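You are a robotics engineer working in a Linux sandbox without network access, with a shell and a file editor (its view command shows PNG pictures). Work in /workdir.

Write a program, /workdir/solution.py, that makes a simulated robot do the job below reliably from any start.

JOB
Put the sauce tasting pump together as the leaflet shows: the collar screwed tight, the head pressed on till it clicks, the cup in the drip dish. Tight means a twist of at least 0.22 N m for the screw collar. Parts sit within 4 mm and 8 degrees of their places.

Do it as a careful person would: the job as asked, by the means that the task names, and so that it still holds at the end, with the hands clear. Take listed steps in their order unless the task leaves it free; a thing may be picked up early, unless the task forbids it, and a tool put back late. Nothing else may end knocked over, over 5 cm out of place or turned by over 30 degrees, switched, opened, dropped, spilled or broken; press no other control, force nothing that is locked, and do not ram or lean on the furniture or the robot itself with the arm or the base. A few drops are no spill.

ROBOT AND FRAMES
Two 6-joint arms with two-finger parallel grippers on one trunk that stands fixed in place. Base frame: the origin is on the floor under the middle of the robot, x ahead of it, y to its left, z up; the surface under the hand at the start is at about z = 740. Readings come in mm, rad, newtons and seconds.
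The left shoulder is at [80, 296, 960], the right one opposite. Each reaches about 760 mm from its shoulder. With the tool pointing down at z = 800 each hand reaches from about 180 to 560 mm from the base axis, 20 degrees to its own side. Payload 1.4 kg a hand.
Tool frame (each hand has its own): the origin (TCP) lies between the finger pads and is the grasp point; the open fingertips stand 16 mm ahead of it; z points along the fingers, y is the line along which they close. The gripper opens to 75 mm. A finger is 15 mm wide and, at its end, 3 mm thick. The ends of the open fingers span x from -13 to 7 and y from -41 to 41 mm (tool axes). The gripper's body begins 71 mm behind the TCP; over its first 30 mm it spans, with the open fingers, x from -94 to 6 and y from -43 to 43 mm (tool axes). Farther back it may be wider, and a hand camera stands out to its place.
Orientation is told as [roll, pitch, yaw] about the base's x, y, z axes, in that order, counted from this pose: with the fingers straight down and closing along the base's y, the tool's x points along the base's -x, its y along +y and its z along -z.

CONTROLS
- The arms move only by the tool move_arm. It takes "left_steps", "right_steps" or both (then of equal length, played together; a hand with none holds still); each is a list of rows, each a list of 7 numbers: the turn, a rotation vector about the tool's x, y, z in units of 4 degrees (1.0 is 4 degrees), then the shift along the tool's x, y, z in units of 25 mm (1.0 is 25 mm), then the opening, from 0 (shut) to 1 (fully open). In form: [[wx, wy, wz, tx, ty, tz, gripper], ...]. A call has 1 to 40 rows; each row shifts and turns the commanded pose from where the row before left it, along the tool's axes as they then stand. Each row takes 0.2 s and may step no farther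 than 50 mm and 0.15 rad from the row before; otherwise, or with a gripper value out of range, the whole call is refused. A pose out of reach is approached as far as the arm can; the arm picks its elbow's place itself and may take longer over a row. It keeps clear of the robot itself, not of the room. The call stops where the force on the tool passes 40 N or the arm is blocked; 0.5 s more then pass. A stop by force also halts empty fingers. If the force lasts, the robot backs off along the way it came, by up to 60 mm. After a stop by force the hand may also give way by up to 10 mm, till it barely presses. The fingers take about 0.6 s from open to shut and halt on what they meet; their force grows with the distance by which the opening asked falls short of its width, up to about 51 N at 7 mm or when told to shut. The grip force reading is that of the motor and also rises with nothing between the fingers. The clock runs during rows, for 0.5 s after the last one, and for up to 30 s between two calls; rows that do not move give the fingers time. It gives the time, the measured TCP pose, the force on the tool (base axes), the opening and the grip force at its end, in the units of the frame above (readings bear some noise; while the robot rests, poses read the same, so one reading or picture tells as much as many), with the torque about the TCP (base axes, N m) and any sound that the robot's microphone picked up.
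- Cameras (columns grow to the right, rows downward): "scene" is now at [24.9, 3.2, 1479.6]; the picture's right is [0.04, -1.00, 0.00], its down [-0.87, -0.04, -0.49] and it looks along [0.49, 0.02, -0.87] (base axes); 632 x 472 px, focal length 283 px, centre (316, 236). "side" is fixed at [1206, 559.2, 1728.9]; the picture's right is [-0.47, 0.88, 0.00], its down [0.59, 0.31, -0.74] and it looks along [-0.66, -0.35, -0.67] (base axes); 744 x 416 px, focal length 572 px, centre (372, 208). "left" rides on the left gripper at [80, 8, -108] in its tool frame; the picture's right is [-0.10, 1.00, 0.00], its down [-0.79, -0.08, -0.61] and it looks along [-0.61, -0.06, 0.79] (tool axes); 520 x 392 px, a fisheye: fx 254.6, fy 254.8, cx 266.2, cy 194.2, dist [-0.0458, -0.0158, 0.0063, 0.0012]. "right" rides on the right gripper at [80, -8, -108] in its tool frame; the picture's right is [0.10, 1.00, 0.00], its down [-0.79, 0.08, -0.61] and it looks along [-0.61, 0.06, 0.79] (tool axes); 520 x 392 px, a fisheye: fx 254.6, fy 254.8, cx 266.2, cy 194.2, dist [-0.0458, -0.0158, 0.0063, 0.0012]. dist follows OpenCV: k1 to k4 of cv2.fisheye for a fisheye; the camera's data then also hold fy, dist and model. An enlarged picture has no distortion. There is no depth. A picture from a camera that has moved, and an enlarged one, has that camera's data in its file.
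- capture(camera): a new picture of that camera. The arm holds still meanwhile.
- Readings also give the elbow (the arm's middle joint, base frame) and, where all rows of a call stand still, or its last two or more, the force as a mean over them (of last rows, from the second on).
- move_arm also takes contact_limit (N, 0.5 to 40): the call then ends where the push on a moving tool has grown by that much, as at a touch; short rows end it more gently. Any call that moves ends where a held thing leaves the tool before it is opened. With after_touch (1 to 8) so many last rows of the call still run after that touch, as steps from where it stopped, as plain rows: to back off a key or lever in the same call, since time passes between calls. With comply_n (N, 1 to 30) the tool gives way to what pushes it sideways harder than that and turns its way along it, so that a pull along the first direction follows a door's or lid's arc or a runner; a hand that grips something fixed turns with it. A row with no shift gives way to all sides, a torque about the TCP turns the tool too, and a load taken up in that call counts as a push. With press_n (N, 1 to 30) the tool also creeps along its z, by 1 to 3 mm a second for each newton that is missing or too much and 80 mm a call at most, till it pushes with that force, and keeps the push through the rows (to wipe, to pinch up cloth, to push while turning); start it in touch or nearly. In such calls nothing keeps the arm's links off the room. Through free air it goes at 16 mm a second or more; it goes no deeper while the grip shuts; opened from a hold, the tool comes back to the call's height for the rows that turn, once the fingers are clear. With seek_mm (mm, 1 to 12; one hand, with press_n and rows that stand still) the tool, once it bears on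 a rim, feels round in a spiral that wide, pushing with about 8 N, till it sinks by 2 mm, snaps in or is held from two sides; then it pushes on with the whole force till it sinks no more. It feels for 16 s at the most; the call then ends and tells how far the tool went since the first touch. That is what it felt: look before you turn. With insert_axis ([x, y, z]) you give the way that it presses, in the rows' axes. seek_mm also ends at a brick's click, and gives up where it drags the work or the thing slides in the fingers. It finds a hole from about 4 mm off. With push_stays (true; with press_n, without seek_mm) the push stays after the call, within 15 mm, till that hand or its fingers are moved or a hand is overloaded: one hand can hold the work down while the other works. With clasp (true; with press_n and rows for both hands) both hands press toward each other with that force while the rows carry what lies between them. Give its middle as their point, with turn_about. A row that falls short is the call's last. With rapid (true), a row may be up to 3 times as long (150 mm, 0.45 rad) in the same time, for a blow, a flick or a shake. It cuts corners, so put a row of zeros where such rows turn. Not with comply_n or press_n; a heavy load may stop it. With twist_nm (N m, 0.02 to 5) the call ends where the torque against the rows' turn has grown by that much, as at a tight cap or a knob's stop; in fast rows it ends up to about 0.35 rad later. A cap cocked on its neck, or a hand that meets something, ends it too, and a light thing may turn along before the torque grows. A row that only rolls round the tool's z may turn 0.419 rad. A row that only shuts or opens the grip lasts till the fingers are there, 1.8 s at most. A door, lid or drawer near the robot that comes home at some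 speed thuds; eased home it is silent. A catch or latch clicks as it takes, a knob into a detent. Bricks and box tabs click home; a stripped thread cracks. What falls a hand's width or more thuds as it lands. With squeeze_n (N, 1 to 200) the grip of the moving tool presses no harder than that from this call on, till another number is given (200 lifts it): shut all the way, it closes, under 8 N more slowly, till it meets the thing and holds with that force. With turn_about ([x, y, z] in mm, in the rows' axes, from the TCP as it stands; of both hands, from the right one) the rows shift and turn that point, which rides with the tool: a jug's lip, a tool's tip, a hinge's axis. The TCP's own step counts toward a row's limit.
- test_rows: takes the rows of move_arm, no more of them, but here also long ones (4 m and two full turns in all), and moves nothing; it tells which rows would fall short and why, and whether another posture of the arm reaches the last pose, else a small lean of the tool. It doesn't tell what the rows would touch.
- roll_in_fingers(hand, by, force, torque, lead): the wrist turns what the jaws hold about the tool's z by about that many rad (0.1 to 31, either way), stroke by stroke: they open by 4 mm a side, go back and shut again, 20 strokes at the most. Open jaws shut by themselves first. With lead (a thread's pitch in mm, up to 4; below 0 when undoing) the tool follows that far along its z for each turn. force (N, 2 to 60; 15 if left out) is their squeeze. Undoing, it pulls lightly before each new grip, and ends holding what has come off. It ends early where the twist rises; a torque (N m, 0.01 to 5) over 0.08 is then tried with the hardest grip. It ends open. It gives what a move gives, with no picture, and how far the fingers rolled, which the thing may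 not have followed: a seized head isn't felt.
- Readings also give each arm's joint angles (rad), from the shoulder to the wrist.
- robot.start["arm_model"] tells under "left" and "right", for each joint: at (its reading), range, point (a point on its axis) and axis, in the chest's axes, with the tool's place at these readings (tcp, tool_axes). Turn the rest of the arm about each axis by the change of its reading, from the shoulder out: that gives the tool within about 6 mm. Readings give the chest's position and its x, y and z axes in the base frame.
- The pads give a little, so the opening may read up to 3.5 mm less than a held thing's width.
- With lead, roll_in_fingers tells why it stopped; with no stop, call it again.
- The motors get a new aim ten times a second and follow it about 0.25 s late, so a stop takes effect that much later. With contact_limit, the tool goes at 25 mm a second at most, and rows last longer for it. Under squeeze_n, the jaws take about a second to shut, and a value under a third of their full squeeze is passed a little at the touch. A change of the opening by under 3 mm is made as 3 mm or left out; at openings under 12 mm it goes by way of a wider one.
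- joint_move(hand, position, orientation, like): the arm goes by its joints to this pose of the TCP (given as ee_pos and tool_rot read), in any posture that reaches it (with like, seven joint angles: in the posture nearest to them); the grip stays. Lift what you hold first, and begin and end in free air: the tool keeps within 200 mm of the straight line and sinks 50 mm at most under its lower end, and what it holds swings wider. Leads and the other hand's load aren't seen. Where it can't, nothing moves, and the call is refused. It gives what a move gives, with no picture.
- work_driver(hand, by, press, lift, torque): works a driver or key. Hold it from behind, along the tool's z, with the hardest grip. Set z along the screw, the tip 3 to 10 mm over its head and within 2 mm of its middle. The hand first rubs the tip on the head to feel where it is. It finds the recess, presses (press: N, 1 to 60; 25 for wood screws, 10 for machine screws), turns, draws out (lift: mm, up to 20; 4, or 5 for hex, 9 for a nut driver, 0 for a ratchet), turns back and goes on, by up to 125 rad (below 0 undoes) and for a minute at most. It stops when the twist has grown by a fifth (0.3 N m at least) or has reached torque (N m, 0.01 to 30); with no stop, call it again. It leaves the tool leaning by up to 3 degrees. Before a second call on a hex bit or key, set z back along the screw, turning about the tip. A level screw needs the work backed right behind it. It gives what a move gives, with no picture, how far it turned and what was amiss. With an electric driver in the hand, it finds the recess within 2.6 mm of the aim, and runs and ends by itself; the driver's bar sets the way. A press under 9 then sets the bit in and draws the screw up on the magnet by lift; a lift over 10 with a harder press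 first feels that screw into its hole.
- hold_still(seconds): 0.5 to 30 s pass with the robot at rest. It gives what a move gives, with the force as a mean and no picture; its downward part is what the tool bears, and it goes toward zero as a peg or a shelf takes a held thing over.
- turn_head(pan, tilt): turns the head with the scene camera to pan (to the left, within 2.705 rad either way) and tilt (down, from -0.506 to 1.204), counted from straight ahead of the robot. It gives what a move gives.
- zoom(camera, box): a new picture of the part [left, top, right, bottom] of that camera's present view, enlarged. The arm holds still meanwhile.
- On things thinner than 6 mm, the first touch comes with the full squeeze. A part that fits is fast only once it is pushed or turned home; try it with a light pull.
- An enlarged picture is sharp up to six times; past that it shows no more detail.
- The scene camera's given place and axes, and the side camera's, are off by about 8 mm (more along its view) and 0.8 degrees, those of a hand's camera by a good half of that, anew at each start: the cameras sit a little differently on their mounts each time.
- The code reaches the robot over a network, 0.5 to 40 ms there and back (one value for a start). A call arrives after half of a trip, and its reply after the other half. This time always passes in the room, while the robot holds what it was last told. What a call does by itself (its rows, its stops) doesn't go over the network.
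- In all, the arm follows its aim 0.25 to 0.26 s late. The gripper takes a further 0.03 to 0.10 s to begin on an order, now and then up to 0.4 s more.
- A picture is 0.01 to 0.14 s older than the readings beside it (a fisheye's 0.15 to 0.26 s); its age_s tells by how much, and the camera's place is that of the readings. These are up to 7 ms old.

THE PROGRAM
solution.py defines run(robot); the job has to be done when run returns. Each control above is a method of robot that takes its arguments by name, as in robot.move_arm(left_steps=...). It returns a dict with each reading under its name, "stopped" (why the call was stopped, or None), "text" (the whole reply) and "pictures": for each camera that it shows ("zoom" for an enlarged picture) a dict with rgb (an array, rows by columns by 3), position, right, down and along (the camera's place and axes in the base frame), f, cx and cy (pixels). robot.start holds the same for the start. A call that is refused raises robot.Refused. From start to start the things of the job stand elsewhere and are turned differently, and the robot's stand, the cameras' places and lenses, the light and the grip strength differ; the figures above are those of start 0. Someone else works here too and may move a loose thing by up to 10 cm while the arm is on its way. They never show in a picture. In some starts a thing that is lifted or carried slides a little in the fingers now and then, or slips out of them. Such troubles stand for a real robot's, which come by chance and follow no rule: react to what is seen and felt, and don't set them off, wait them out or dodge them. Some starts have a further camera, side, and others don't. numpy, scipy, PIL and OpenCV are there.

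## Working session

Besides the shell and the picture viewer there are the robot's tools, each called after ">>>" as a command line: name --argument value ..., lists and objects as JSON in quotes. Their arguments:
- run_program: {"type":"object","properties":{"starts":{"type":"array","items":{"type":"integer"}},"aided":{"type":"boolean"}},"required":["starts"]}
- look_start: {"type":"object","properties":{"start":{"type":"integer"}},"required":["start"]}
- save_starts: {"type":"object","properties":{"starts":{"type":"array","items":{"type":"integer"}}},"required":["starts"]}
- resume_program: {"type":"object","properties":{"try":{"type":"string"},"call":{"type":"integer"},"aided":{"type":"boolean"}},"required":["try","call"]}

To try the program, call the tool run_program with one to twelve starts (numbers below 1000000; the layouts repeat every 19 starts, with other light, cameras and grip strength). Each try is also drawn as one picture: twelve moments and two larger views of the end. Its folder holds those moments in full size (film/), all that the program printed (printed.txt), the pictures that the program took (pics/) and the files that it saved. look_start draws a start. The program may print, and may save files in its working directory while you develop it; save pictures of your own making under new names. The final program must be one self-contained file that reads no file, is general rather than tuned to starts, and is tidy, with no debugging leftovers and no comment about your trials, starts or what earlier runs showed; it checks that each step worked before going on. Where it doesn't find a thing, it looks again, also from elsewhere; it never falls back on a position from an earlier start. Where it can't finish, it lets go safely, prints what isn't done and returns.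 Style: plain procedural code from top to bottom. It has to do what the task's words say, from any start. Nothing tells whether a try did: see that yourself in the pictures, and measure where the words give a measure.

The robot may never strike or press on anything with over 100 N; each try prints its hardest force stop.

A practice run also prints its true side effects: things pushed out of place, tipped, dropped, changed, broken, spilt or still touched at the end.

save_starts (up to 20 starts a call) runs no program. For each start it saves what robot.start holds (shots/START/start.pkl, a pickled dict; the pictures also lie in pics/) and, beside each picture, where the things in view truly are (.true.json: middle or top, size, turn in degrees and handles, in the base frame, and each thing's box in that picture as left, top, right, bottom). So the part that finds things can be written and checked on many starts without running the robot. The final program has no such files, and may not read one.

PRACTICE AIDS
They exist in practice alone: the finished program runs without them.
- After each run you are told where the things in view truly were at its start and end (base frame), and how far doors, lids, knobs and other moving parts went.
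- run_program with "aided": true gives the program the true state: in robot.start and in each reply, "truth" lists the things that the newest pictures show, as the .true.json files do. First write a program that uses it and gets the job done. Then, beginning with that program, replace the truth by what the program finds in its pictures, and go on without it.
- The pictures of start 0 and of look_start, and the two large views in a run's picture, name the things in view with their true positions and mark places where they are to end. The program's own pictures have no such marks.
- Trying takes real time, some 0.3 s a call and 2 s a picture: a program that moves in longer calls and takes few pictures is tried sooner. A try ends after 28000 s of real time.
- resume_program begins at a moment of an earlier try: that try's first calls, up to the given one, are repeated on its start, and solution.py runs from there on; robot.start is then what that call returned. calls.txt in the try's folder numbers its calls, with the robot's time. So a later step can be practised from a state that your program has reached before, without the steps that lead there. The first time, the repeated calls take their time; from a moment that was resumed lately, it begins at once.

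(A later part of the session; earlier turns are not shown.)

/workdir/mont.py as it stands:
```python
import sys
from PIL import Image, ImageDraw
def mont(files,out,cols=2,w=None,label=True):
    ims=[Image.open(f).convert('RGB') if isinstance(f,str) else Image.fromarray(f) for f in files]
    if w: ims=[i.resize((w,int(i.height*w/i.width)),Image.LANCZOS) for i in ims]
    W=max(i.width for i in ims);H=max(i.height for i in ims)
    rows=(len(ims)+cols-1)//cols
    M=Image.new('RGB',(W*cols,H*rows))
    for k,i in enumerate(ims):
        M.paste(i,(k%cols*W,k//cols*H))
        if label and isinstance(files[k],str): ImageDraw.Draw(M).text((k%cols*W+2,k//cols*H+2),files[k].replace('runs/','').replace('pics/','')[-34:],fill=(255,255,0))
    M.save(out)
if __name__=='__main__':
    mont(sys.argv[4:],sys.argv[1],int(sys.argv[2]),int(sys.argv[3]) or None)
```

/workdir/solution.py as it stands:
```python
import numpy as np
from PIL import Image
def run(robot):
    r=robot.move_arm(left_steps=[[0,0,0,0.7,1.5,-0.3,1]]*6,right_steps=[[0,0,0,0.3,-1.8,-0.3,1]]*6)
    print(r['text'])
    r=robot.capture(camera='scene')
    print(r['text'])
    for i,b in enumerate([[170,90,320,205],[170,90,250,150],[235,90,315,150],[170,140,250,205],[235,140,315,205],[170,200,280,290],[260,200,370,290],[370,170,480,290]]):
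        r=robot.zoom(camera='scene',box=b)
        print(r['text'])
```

View /workdir/m.png

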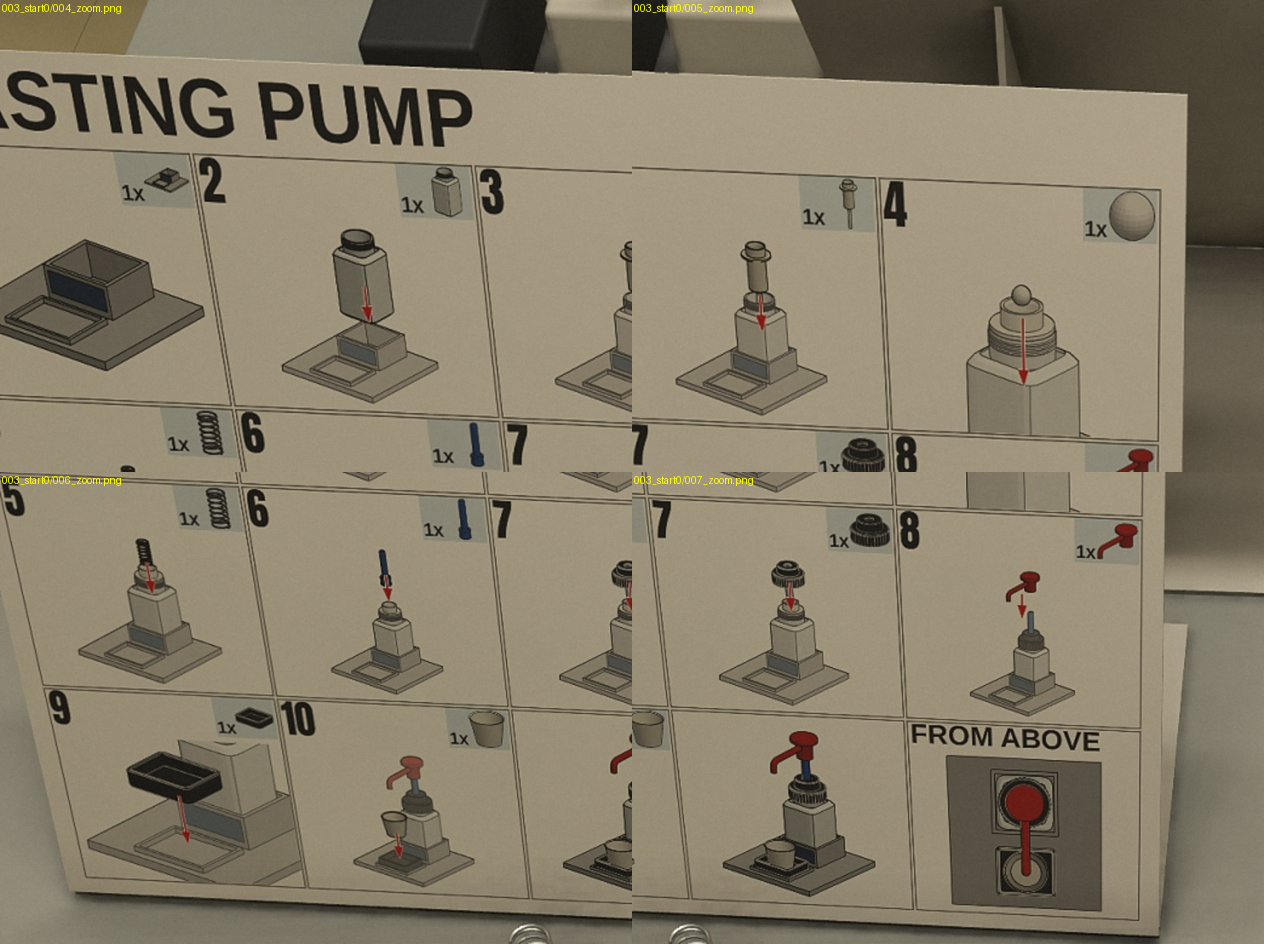

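View /workdir/m2.png

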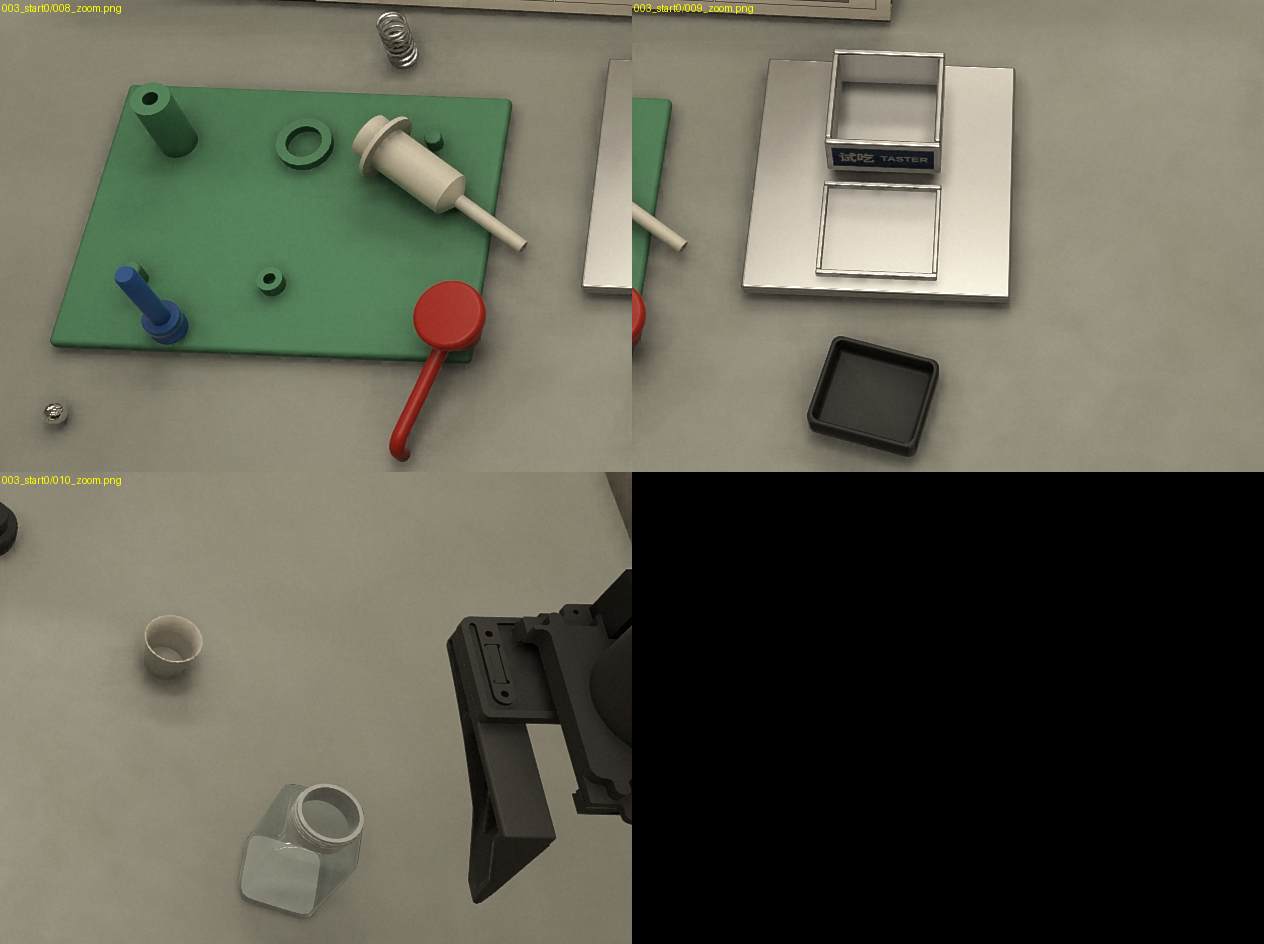

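```bash
cd /workdir; python3 - <<'E'
import json,glob
T={}
for s in range(19):
    d={}
    for f in glob.glob(f'shots/{s}/pics/*.true.json'):
        for t in json.load(open(f))['things']: d[t['name']]=t
    T[s]=d
json.dump(T,open('truth19.json','w'))
for n in T[0]:
    print(n)
    for s in range(19):
        t=T[s].get(n)
        print('  ',s,None if t is None else ' '.join(str(x) for x in ([int(v) for v in t['centre']],[int(v) for v in t['size']],int(t['yaw']),t['tilt'],[int(v) for v in t['foot_top_z']])).replace(', ',','))
print({n for s in T for n in T[s]})
E
python3 mont.py m.png 3 0 shots/{1,2,3,4,5,6,7,8,9}/pics/000_scene.png;python3 mont.py m2.png 3 0 shots/{10,11,12,13,14,15,16,17,18}/pics/000_scene.png
```

```text
square pump jar
   0 [346,-279,792] [56,56,105] 164 0 [740,845]
   1 [462,-265,792] [56,56,105] 147 0 [740,845]
   2 [520,-61,792] [56,56,105] -114 0 [740,845]
   3 [296,-77,792] [56,56,105] -36 0 [740,845]
   4 [392,-282,792] [56,56,105] -96 0 [740,845]
   5 [504,-321,792] [56,56,105] -172 0 [740,845]
   6 [512,-207,792] [56,56,105] -15 0 [740,845]
   7 [295,-86,792] [56,56,105] 113 0 [740,845]
   8 [520,-301,792] [56,56,105] -129 0 [740,845]
   9 [577,-102,792] [56,56,105] 33 0 [740,845]
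   10 [385,-275,792] [56,56,105] 171 0 [740,845]
   11 [579,-314,792] [56,56,105] 1 0 [740,845]
   12 [402,-422,792] [56,56,105] 1 0 [740,845]
   13 [208,-260,792] [56,56,105] 27 0 [740,845]
   14 [606,-179,792] [56,56,105] 78 0 [740,845]
   15 [457,-152,792] [56,56,105] -81 0 [740,845]
   16 [341,-101,792] [56,56,105] -49 0 [740,845]
   17 [330,-150,792] [56,56,105] 25 0 [740,845]
   18 [407,-136,792] [56,56,105] 163 0 [740,845]
pump barrel
   0 [432,206,761] [41,41,112] 148 81 [732,791]
   1 [315,197,761] [41,41,112] 48 81 [732,791]
   2 [410,337,753] [41,41,112] -166 82 [719,787]
   3 [411,504,753] [41,41,112] -155 82 [719,787]
   4 [456,363,753] [41,41,112] -52 82 [719,787]
   5 [204,-10,753] [41,41,112] 5 82 [719,787]
   6 [291,120,761] [41,41,112] -95 91 [739,783]
   7 [432,223,761] [41,41,112] 104 81 [732,791]
   8 [296,14,758] [41,41,112] -85 86 [733,782]
   9 [507,315,756] [41,41,112] -29 76 [717,796]
   10 [426,308,753] [41,41,112] -123 81 [719,787]
   11 [398,317,761] [41,41,112] 52 82 [727,795]
   12 [428,273,757] [41,41,112] -56 76 [723,791]
   13 [196,245,753] [41,41,112] 27 82 [719,787]
   14 [470,285,761] [41,41,112] -106 81 [732,791]
   15 [347,357,761] [41,41,112] -37 81 [732,791]
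   16 [366,272,756] [41,41,112] 104 76 [717,795]
   17 [277,470,753] [41,41,112] -84 82 [719,787]
   18 [342,504,753] [41,41,112] 46 82 [719,787]
valve ball
   0 [296,395,746] [12,12,12] 151 0 [740,752]
   1 [229,81,754] [12,12,12] -109 0 [748,760]
   2 [249,118,746] [12,12,12] -176 0 [740,752]
   3 [226,472,746] [12,12,12] 168 0 [740,752]
   4 [312,212,754] [12,12,12] -180 0 [748,760]
   5 [364,215,754] [12,12,12] -62 0 [748,760]
   6 [237,65,746] [12,12,12] -50 0 [740,752]
   7 [240,76,746] [12,12,12] -46 0 [740,752]
   8 [229,246,746] [12,12,12] 129 0 [740,752]
   9 [349,190,746] [12,12,12] -65 0 [740,752]
   10 [354,329,746] [12,12,12] -30 0 [740,752]
   11 [574,-24,746] [12,12,12] -3 0 [740,752]
   12 [427,17,746] [12,12,12] -164 0 [740,752]
   13 [199,128,746] [12,12,12] 92 0 [740,752]
   14 [301,-103,746] [12,12,12] -23 0 [740,752]
   15 [272,319,754] [12,12,12] -84 0 [748,760]
   16 [443,394,754] [12,12,12] 171 0 [748,760]
   17 None
   18 None
pump spring
   0 [536,251,758] [18,18,36] 106 0 [740,776]
   1 [449,135,758] [18,18,36] 19 0 [740,776]
   2 [209,487,758] [18,18,36] -11 0 [740,776]
   3 [314,353,766] [18,18,36] -106 0 [748,784]
   4 [299,-50,758] [18,18,36] -125 0 [740,776]
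   5 [227,211,758] [18,18,36] 143 0 [740,776]
   6 [486,113,758] [18,18,36] 91 0 [740,776]
   7 [258,134,758] [18,18,36] -17 0 [740,776]
   8 [260,-89,758] [18,18,36] 133 0 [740,776]
   9 [379,315,766] [18,18,36] 107 0 [748,784]
   10 [370,51,758] [18,18,36] -119 0 [740,776]
   11 [285,79,758] [18,18,36] -24 0 [740,776]
   12 [315,33,766] [18,18,36] 20 0 [748,784]
   13 [362,253,766] [18,18,36] -39 0 [748,784]
   14 [319,-59,758] [18,18,36] 180 0 [740,776]
   15 [321,235,766] [18,18,36] 171 0 [748,784]
   16 [368,368,758] [18,18,36] 99 0 [740,776]
   17 [255,174,758] [18,18,36] -118 0 [740,776]
   18 [326,186,758] [18,18,36] -97 0 [740,776]
pump piston
   0 [346,345,781] [20,20,67] -146 0 [748,815]
   1 [468,27,773] [20,20,67] -121 0 [740,807]
   2 [244,-49,773] [20,20,67] 104 0 [740,807]
   3 [311,410,781] [20,20,67] 123 0 [748,815]
   4 [351,282,773] [20,20,67] -75 0 [740,807]
   5 [346,344,773] [20,20,67] -109 0 [740,807]
   6 [464,58,773] [20,20,67] -92 0 [740,807]
   7 [404,317,781] [20,20,67] -92 0 [748,815]
   8 [427,73,773] [20,20,67] -165 0 [740,807]
   9 [434,499,773] [20,20,67] 74 0 [740,807]
   10 [292,100,781] [20,20,67] -78 0 [748,815]
   11 [441,171,781] [20,20,67] 131 0 [748,815]
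   12 [468,319,773] [20,20,67] 58 0 [740,807]
   13 [228,45,773] [20,20,67] -118 0 [740,807]
   14 [323,253,773] [20,20,67] 141 0 [740,807]
   15 [274,-101,773] [20,20,67] 161 0 [740,807]
   16 [365,210,748] [20,20,67] 88 95 [731,765]
   17 [263,89,773] [20,20,67] -158 0 [740,807]
   18 [406,271,781] [20,20,67] -44 0 [748,815]
drip dish
   0 [320,47,748] [60,52,16] 77 0 [740,756]
   1 [309,-334,748] [60,52,16] -25 0 [740,756]
   2 [233,-149,748] [60,52,16] 48 0 [740,756]
   3 [272,-262,748] [60,52,16] 41 0 [740,756]
   4 [533,-527,748] [60,52,16] -105 0 [740,756]
   5 [195,-384,748] [60,52,16] 134 0 [740,756]
   6 [438,-391,748] [60,52,16] -38 0 [740,756]
   7 [387,-211,748] [60,52,16] 68 0 [740,756]
   8 [310,-412,748] [60,52,16] 26 0 [740,756]
   9 [376,-71,748] [60,52,16] -110 0 [740,756]
   10 [369,-409,748] [60,52,16] -36 0 [740,756]
   11 [339,-183,748] [60,52,16] -151 0 [740,756]
   12 [398,-305,748] [60,52,16] -18 0 [740,756]
   13 [270,-363,748] [60,52,16] -24 0 [740,756]
   14 [493,-233,748] [60,52,16] 15 0 [740,756]
   15 [335,-335,748] [60,52,16] 9 0 [740,756]
   16 [542,-277,748] [60,52,16] -15 0 [740,756]
   17 [249,-12,748] [60,52,16] 43 0 [740,756]
   18 [597,-138,748] [60,52,16] -172 0 [740,756]
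tasting cup
   0 [528,-211,758] [45,43,36] -43 0 [740,776]
   1 [542,-381,758] [45,43,36] 57 0 [740,776]
   2 [458,-203,758] [45,43,36] 176 0 [740,776]
   3 [467,-91,758] [45,43,36] 171 0 [740,776]
   4 [392,-476,758] [45,43,36] 7 0 [740,776]
   5 [467,-440,758] [45,43,36] 178 0 [740,776]
   6 [408,-230,758] [45,43,36] 15 0 [740,776]
   7 [554,-213,758] [45,43,36] 137 0 [740,776]
   8 [366,-209,758] [45,43,36] -90 0 [740,776]
   9 [466,-104,758] [45,43,36] 2 0 [740,776]
   10 [505,-211,758] [45,43,36] 39 0 [740,776]
   11 [336,-89,758] [45,43,36] -100 0 [740,776]
   12 [612,-270,758] [45,43,36] -81 0 [740,776]
   13 [372,-323,758] [45,43,36] -139 0 [740,776]
   14 [550,-329,758] [45,43,36] 124 0 [740,776]
   15 [303,-197,758] [45,43,36] 7 0 [740,776]
   16 [403,-249,758] [45,43,36] 8 0 [740,776]
   17 [476,-274,758] [45,43,36] 71 0 [740,776]
   18 [282,-71,758] [45,43,36] -96 0 [740,776]
screw collar
   0 [654,-68,754] [52,52,29] -55 0 [740,769]
   1 [570,-296,754] [52,52,29] 153 0 [740,769]
   2 [218,-265,754] [52,52,29] 87 0 [740,769]
   3 [186,-115,754] [52,52,29] -21 0 [740,769]
   4 [304,-111,754] [52,52,29] -90 0 [740,769]
   5 [268,-234,754] [52,52,29] 171 0 [740,769]
   6 [305,-270,754] [52,52,29] 129 0 [740,769]
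   7 [560,-62,754] [52,52,29] 166 0 [740,769]
   8 [567,-185,754] [52,52,29] 118 0 [740,769]
   9 [301,106,754] [52,52,29] -106 0 [740,769]
   10 [605,-195,754] [52,52,29] 134 0 [740,769]
   11 [597,-147,754] [52,52,29] -13 0 [740,769]
   12 [252,-104,754] [52,52,29] -66 0 [740,769]
   13 [221,-125,754] [52,52,29] -6 0 [740,769]
   14 [321,-400,754] [52,52,29] 105 0 [740,769]
   15 [329,-130,754] [52,52,29] -176 0 [740,769]
   16 [499,-183,754] [52,52,29] 22 0 [740,769]
   17 [561,-195,754] [52,52,29] -118 0 [740,769]
   18 [469,-249,754] [52,52,29] -18 0 [740,769]
pump head
   0 [322,196,762] [38,95,32] -109 7 [740,783]
   1 [439,338,756] [38,95,32] -174 0 [740,772]
   2 [401,166,756] [38,95,32] 92 0 [740,772]
   3 [407,215,756] [38,95,32] -92 0 [740,772]
   4 [343,96,764] [38,95,32] 63 0 [748,780]
   5 [383,92,764] [38,95,32] -67 0 [748,780]
   6 [362,299,762] [38,95,32] -139 7 [740,783]
   7 [318,493,756] [38,95,32] -143 0 [740,772]
   8 [416,169,764] [38,95,32] -119 0 [748,780]
   9 [473,228,762] [38,95,32] 96 7 [740,783]
   10 [242,188,756] [38,95,32] 122 72 [732,780]
   11 [380,456,756] [38,95,32] 106 0 [740,772]
   12 [290,326,756] [38,95,32] -36 0 [740,772]
   13 [337,435,756] [38,95,32] -90 0 [740,772]
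   14 [380,207,764] [38,95,32] 156 0 [748,780]
   15 [350,165,764] [38,95,32] 94 0 [748,780]
   16 [557,373,764] [38,95,32] 16 0 [748,780]
   17 [394,204,762] [38,95,32] 32 7 [740,783]
   18 [249,81,756] [38,95,32] 40 0 [740,772]
drying board
   0 [420,295,767] [230,170,54] -90 0 [740,794]
   1 [311,136,767] [230,170,54] -87 0 [740,794]
   2 [250,277,767] [230,170,54] -98 0 [740,794]
   3 [320,345,767] [230,170,54] -90 0 [740,794]
   4 [385,123,767] [230,170,54] -91 0 [740,794]
   5 [356,143,767] [230,170,54] -91 0 [740,794]
   6 [370,195,767] [230,170,54] -90 0 [740,794]
   7 [389,269,767] [230,170,54] -82 0 [740,794]
   8 [384,243,767] [230,170,54] -104 0 [740,794]
   9 [407,325,767] [230,170,54] -81 0 [740,794]
   10 [320,195,767] [230,170,54] -90 0 [740,794]
   11 [415,224,767] [230,170,54] -91 0 [740,794]
   12 [370,145,767] [230,170,54] -90 0 [740,794]
   13 [331,221,767] [230,170,54] -84 0 [740,794]
   14 [425,244,767] [230,170,54] -92 0 [740,794]
   15 [330,259,767] [230,170,54] -88 0 [740,794]
   16 [496,288,767] [230,170,54] -83 0 [740,794]
   17 [381,310,767] [230,170,54] -88 0 [740,794]
   18 [384,342,767] [230,170,54] -87 0 [740,794]
pump stand
   0 [458,50,760] [150,155,40] -90 0 [740,780]
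   1 None
   2 [358,50,760] [150,155,40] -90 0 [740,780]
   3 [358,100,760] [150,155,40] -90 0 [740,780]
   4 [458,-100,760] [150,155,40] -90 0 [740,780]
   5 [358,-100,760] [150,155,40] -90 0 [740,780]
   6 [408,-50,760] [150,155,40] -90 0 [740,780]
   7 [408,50,760] [150,155,40] -90 0 [740,780]
   8 [408,-50,760] [150,155,40] -90 0 [740,780]
   9 [458,100,760] [150,155,40] -90 0 [740,780]
   10 [358,-50,760] [150,155,40] -90 0 [740,780]
   11 [458,0,760] [150,155,40] -90 0 [740,780]
   12 [408,-100,760] [150,155,40] -90 0 [740,780]
   13 [358,0,760] [150,155,40] -90 0 [740,780]
   14 [458,-50,760] [150,155,40] -90 0 [740,780]
   15 [408,0,760] [150,155,40] -90 0 [740,780]
   16 None
   17 [408,50,760] [150,155,40] -90 0 [740,780]
   18 [408,50,760] [150,155,40] -90 0 [740,780]
pump leaflet
   0 [668,262,873] [420,193,265] -91 0 [740,1005]
   1 None
   2 [564,290,873] [420,193,265] -90 0 [740,1005]
   3 [564,340,873] [420,193,265] -90 0 [740,1005]
   4 [662,113,873] [420,193,265] -91 0 [740,1005]
   5 [567,144,873] [420,193,265] -92 0 [740,1005]
   6 [613,171,873] [420,193,265] -91 0 [740,1005]
   7 [614,290,873] [420,193,265] -90 0 [740,1005]
   8 [609,180,873] [420,193,265] -91 0 [740,1005]
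   9 [660,367,873] [420,193,265] -90 0 [740,1005]
   10 [558,163,873] [420,193,265] -89 0 [740,1005]
   11 [664,240,873] [420,193,265] -90 0 [740,1005]
   12 [609,111,873] [420,193,265] -88 0 [740,1005]
   13 [566,226,873] [420,193,265] -89 0 [740,1005]
   14 [654,210,873] [420,193,265] -92 0 [740,1005]
   15 [601,277,873] [420,193,265] -89 0 [740,1005]
   16 None
   17 [614,290,873] [420,193,265] -90 0 [740,1005]
   18 [599,189,873] [420,193,265] -90 0 [740,1005]
{'pump stand', 'pump leaflet', 'pump barrel', 'valve ball', 'tasting cup', 'pump head', 'screw collar', 'pump piston', 'drying board', 'square pump jar', 'drip dish', 'pump spring'}
```

View /workdir/m.png

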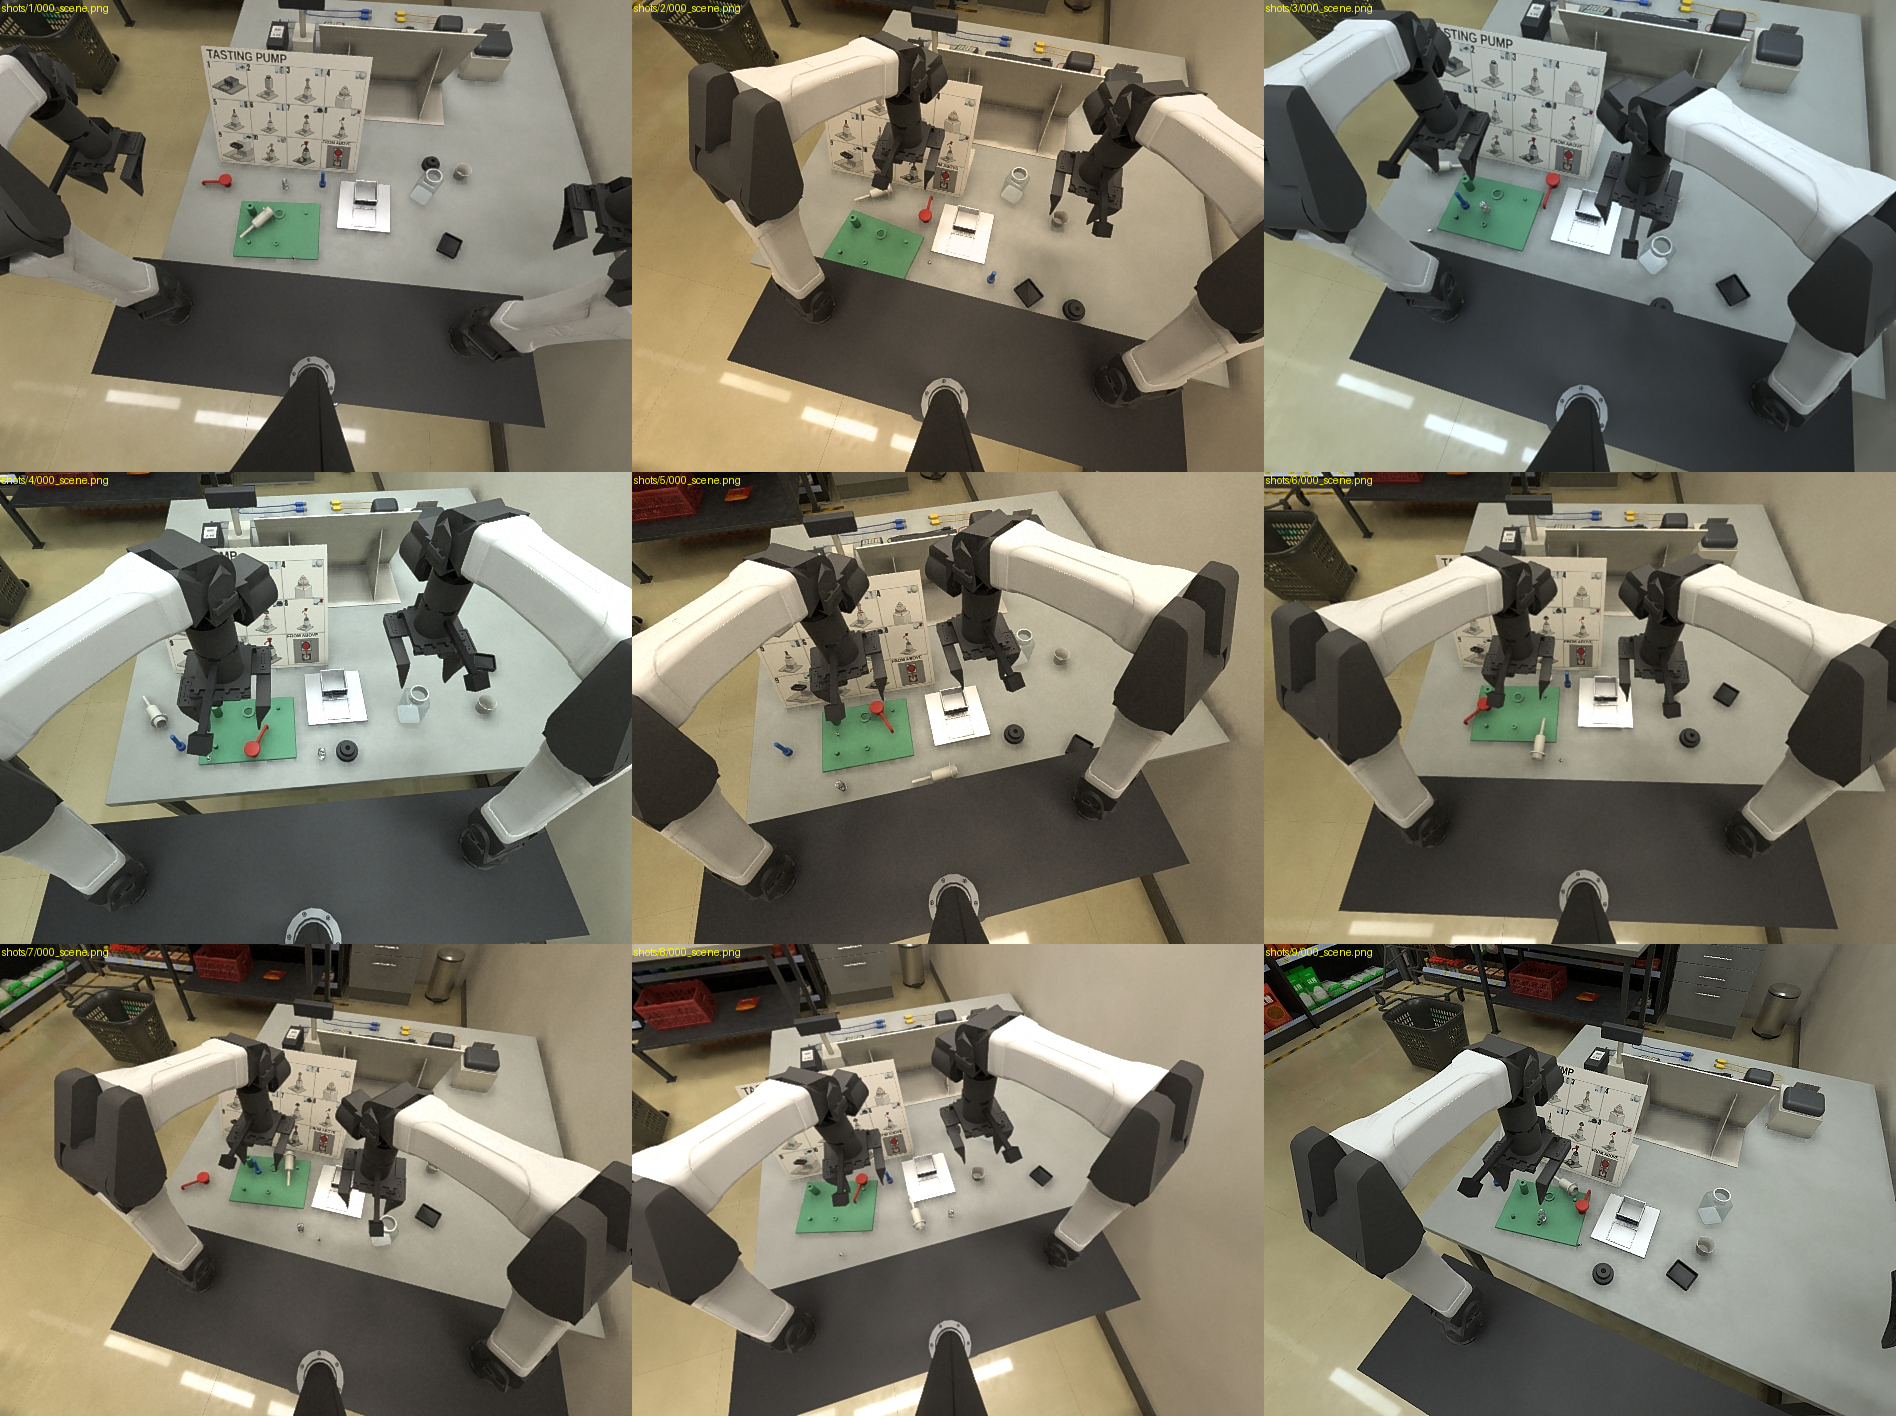

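View /workdir/m2.png

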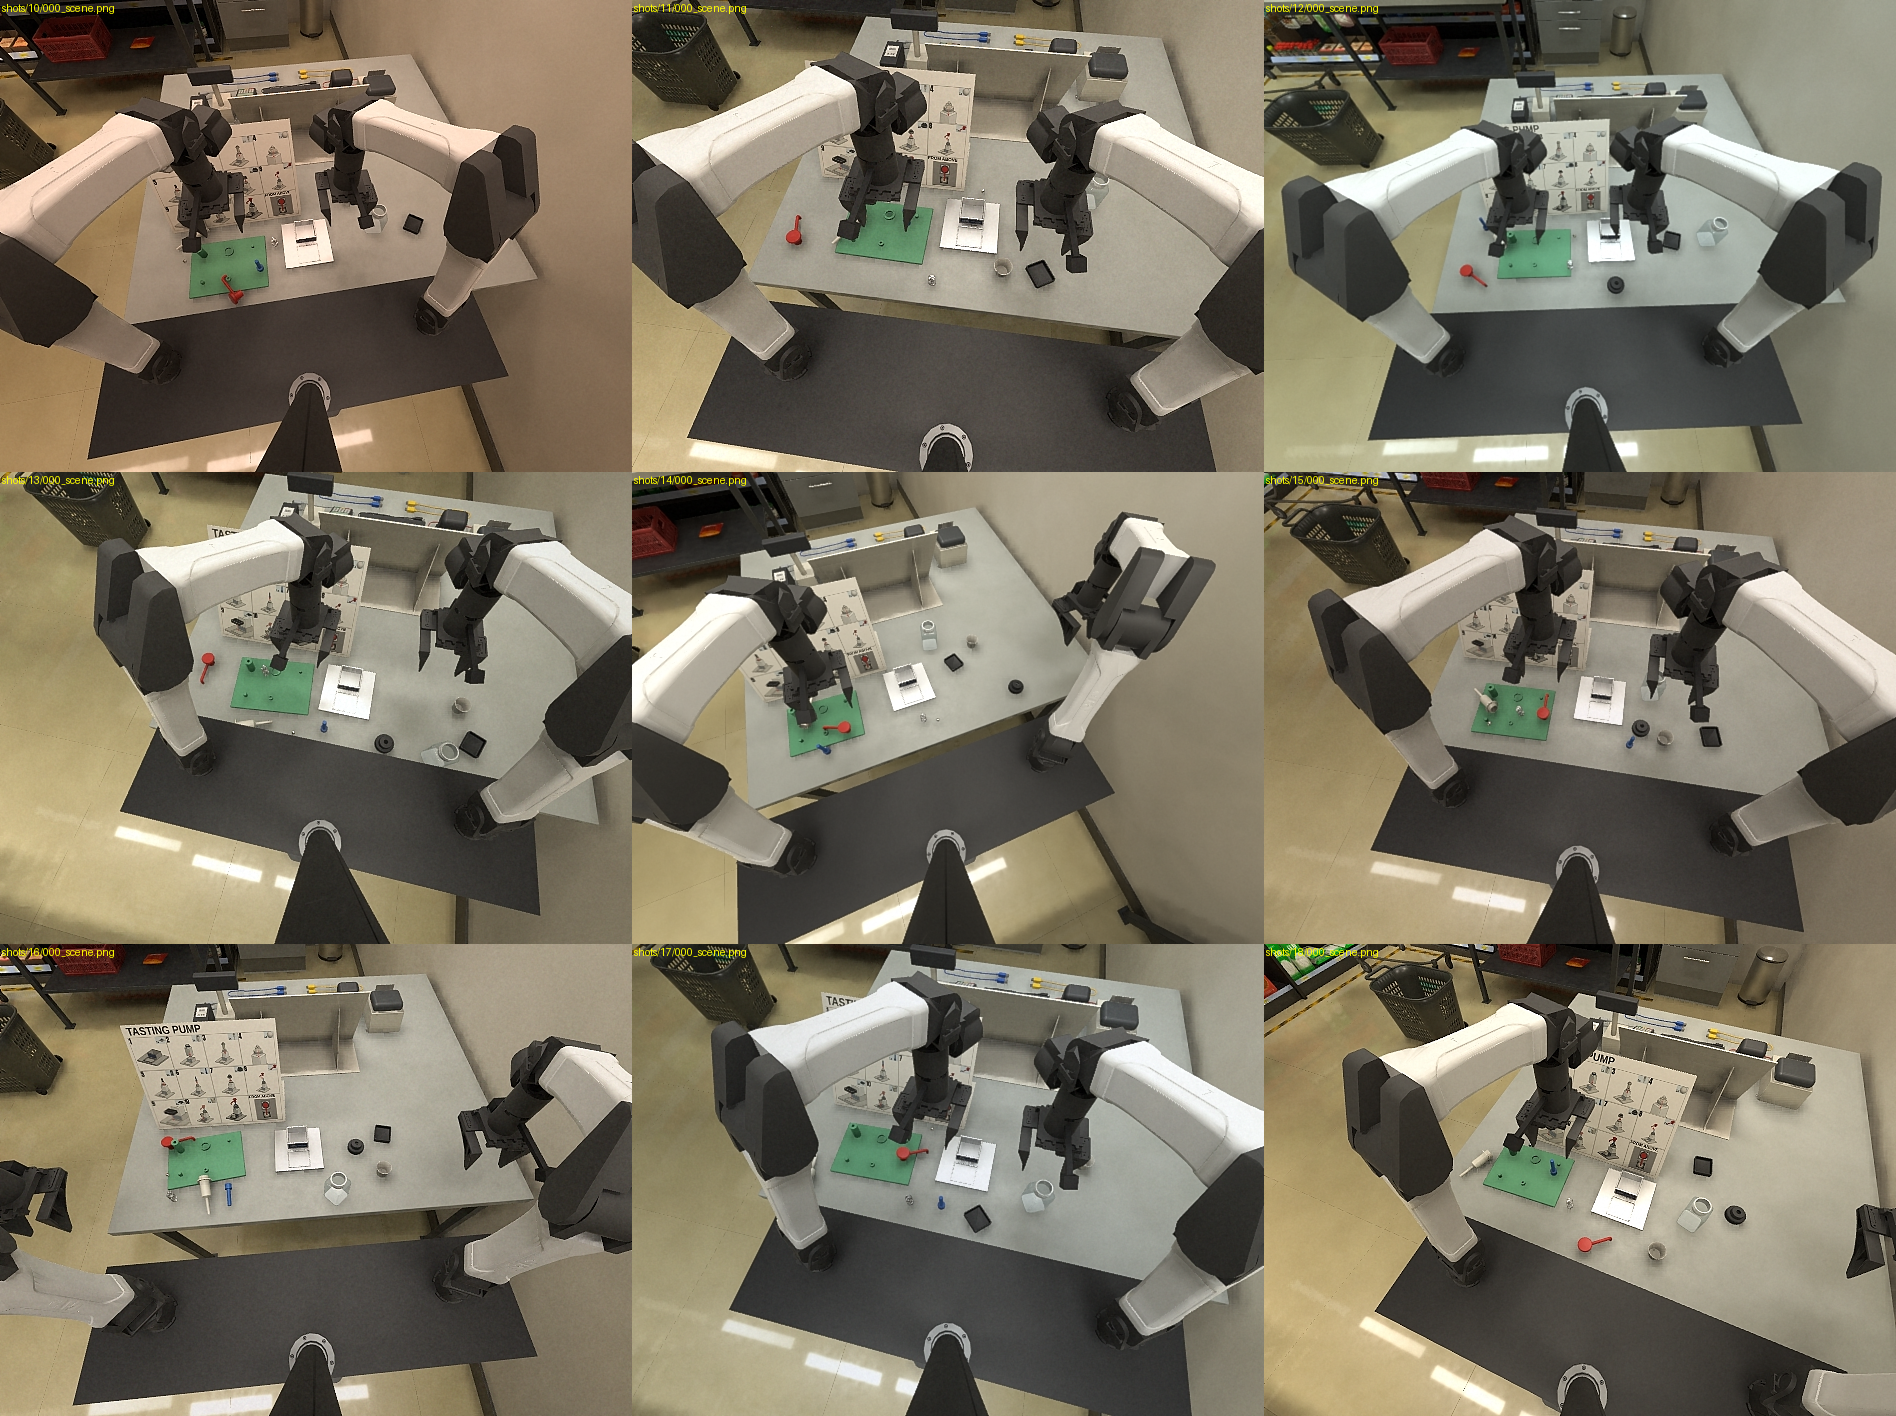

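```bash
cd /workdir; mkdir -p dev; cat > dev/base.py <<'E'
import numpy as np, cv2, pickle, time
from scipy.spatial.transform import Rotation as Rot
np.set_printoptions(precision=2,suppress=True,linewidth=160)
R0=np.diag([-1.,1,-1])
def rv(v): return Rot.from_rotvec(np.asarray(v,float)).as_matrix()
def lg(R): return Rot.from_matrix(R).as_rotvec()
def pose(r,h): return np.array(r[h+'_ee_pos']),Rot.from_euler('xyz',r[h+'_tool_rot']).as_matrix()@R0
def ori(roll=0,pitch=0,yaw=0): return Rot.from_euler('xyz',[roll,pitch,yaw],degrees=True).as_matrix()@R0
def rows_between(p,R,p1,R1,g,step=30,turn=0.12,n=None):
    w=lg(R.T@R1)
    if n is None: n=int(max(1,np.ceil(np.linalg.norm(p1-p)/step),np.ceil(np.linalg.norm(w)/turn)))
    rows=[]
    for i in range(n):
        Ri=R@rv(w*i/n)
        rows.append(list(np.degrees(w/n)/4)+list(Ri.T@(p1-p)/n/25)+[g])
    return rows
LOG=[]
def log(tag,r,**k):
    d={a:b for a,b in r.items() if a not in('pictures','text')}
    d['pictures']={c:{a:b for a,b in p.items()} for c,p in r.get('pictures',{}).items()}
    d['tag']=tag; d.update(k); LOG.append(d)
def dump(): pickle.dump(LOG,open('log.pkl','wb'))
E
cat > dev/e1.py <<'E'
def run(robot):
    r=robot.start; h='right'
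    r=robot.move_arm(left_steps=[[0,0,0,0.3,1.5,0,1]]*4)
    p,R=pose(r,h)
    def show(tag,r):
        p,R=pose(r,h); print(tag,r['t'],p,np.array(r[h+'_tool_rot'])*57.3,r[h+'_contact_force'],r['stopped'],list(r['pictures']))
    show('start',r)
    for i in range(3):
        r=robot.move_arm(right_steps=[[0,0,0,0,0,0,1]]*2); show('zero',r)
    tp=np.array([430,0,900.])
    r=robot.move_arm(right_steps=rows_between(p,R,tp,R0,1)); show('go',r); print(r['text'])
    for i in range(2):
        r=robot.move_arm(right_steps=[[0,0,0,0,0,0,1]]*2); show('zero',r)
    r=robot.hold_still(seconds=2); show('hold',r)
    for ax in range(3):
        for s in (1,-1):
            for i in range(7):
                row=[0]*6+[1]; row[3+ax]=s*1/25
                r=robot.move_arm(right_steps=[row]); show(f'ax{ax} {s}',r)
    r=robot.capture(camera='right')
    for b in ([130,98,390,294],[0,0,260,196],[200,120,330,218]):
        r=robot.zoom(camera='right',box=b); print(r['text'],{k:v for k,v in r['pictures']['zoom'].items() if k!='rgb'})
    r=robot.move_arm(right_steps=[[0,0,0,0,0,0,0.3]]);show('g',r);print(r['right_opening'])
    r=robot.capture(camera='right')
    r=robot.zoom(camera='right',box=[200,120,330,218])
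    r=robot.move_arm(right_steps=[[0,0,0,0,0,0,0.]]);show('g',r);print(r['right_opening'],r['right_grip_force'])
    r=robot.capture(camera='right')
    print({k:v for k,v in r['pictures']['right'].items() if k!='rgb'})
    r=robot.zoom(camera='right',box=[200,120,330,218])
    r=robot.test_rows(right_steps=[[0,0,0,-10,0,0,1],[0,22,0,0,0,0,1]]); print(r)
E
cat dev/base.py dev/e1.py > solution.py
```

```text
(no output)
```

>>> run_program --starts '[0]'

```text
start 0: the program ran to its end; ended at 45 s after 61 calls; force stops 0; side effects: none; picture: runs/004_start0/film.png
truly, at the start (base frame, mm): square pump jar middle [346.0, -279.0, 792.0], turned 164.0 degrees; pump barrel middle [432.0, 206.0, 761.0], turned 148.0 degrees; valve ball middle [296.0, 395.0, 746.0], turned 151.0 degrees; pump spring middle [536.0, 251.0, 758.0], turned 106.0 degrees; pump piston middle [346.0, 345.0, 781.0], turned -146.0 degrees; drip dish middle [320.0, 47.0, 748.0], turned 77.0 degrees; tasting cup middle [528.0, -211.0, 758.0], turned -43.0 degrees; screw collar middle [654.0, -68.0, 754.0], turned -55.0 degrees; pump head middle [322.0, 196.0, 762.0], turned -109.0 degrees; drying board middle [420.0, 295.0, 767.0], turned -90.0 degrees; pump stand middle [458.0, 50.0, 760.0], turned -90.0 degrees; pump leaflet middle [668.0, 262.0, 873.0], turned -91.0 degrees
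truly, at the end (base frame, mm): square pump jar middle [346.0, -279.0, 792.0], turned 164.0 degrees; pump barrel middle [432.0, 206.0, 761.0], turned 148.0 degrees; valve ball middle [296.0, 395.0, 746.0], turned 151.0 degrees; pump spring middle [536.0, 251.0, 758.0], turned 106.0 degrees; pump piston middle [346.0, 345.0, 781.0], turned -146.0 degrees; drip dish middle [320.0, 47.0, 748.0], turned 77.0 degrees; tasting cup middle [528.0, -211.0, 758.0], turned -43.0 degrees; screw collar middle [654.0, -68.0, 754.0], turned -55.0 degrees; pump head middle [322.0, 196.0, 762.0], turned -109.0 degrees; pump stand middle [458.0, 50.0, 760.0], turned -90.0 degrees; drying board middle [420.0, 295.0, 767.0], turned -90.0 degrees; pump leaflet middle [668.0, 262.0, 873.0], turned -91.0 degrees
  0.29 -0.11] [0.5, 1.3, 0.1] None []
ax2 1 34.8 [411.7  -7.8 903. ] [ 0.    0.17 -0.11] [1.7, 1.3, 0.5] None []
ax2 1 35.5 [411.8  -8.  901.9] [ 0.    0.17 -0.11] [-1.9, -1.7, -0.6] None []
ax2 1 36.2 [412.3  -8.2 900. ] [ 0.    0.17 -0.11] [2.2, 1.8, 0.3] None []
ax2 1 37.1 [412.3  -8.2 899.7] [ 0.11  0.11 -0.11] [9.3, 6.3, 0.8] None []
ax2 -1 37.8 [412.3  -8.2 900.9] [ 0.11  0.11 -0.11] [-2.3, -1.0, -0.1] None []
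ax2 -1 38.8 [412.9  -7.6 903.9] [ 0.29 -0.17 -0.11] [8.5, 6.4, 0.6] None []
ax2 -1 39.5 [412.4  -7.9 903.3] [ 0.17  0.   -0.11] [-0.2, 0.2, 0.2] None []
ax2 -1 40.2 [412.5  -7.6 906. ] [ 0.29 -0.11 -0.11] [2.3, 0.9, 0.3] None []
ax2 -1 41.0 [412.8  -8.  906.1] [ 0.29 -0.11 -0.11] [1.4, 0.8, 0.3] None []
ax2 -1 41.7 [412.2  -8.5 907.2] [ 0.17  0.   -0.11] [-10.3, -6.2, -2.2] None []
ax2 -1 42.5 [411.9  -7.1 908.9] [ 0.29 -0.11  0.  ] [-9.3, -7.1, -0.8] None []
1.66 times; it has an f, cx and cy of its own {'position': array([ 332.8,  -15. , 1017.2]), 'right': array([-0.1 ,  1.  ,  0.01]), 'down': array([0.79, 0.07, 0.61]), 'along': array([ 0.61,  0.06, -0.79]), 'f': 423.2, 'cx': 275.6, 'cy': 255.7, 'age_s': 0.167}
0.73 times; it has an f, cx and cy of its own {'position': array([ 332.9,  -15.1, 1017.3]), 'right': array([-0.1 ,  1.  ,  0.01]), 'down': array([0.79, 0.07, 0.61]), 'along': array([ 0.61,  0.06, -0.79]), 'f': 184.8, 'cx': 396.2, 'cy': 396.2, 'age_s': 0.184}
3.77 times; it has an f, cx and cy of its own {'position': array([ 333. ,  -15.2, 1017.3]), 'right': array([-0.1 ,  1.  ,  0.01]), 'down': array([0.79, 0.07, 0.62]), 'along': array([ 0.61,  0.06, -0.79]), 'f': 959.1, 'cx': 264.8, 'cy': 362.2, 'age_s': 0.19}
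g 43.8 [412.7  -8.4 908.1] [ 0.17 -0.11 -0.17] [1.6, 1.1, 0.8] None []
22.4
g 44.8 [413.   -8.3 909.4] [ 0.29 -0.17 -0.17] [-2.3, -1.5, -0.2] None []
0.0 35.6
{'position': array([ 333. ,  -15.5, 1017.3]), 'right': array([-0.09,  1.  ,  0.  ]), 'down': array([0.78, 0.07, 0.62]), 'along': array([ 0.61,  0.06, -0.79]), 'f': 254.6, 'cx': 266.2, 'cy': 194.2, 'fy': 254.8, 'dist': array([-0.05, -0.02,  0.01,  0.  ]), 'model': 'fisheye', 'age_s': 0.186}
{'stopped': None, 'text': 'right hand would fall short: row 1, 2 (row 1: joint 4 at its end (1 is at the shoulder); short by 247.0 mm and 0.0 rad; no clear posture reaches the last pose from here)', 'right hand would fall short': 'row 1, 2 (row 1: joint 4 at its end (1 is at the shoulder); short by 247.0 mm and 0.0 rad; no clear posture reaches the last pose from here)', 'pictures': {}}
```

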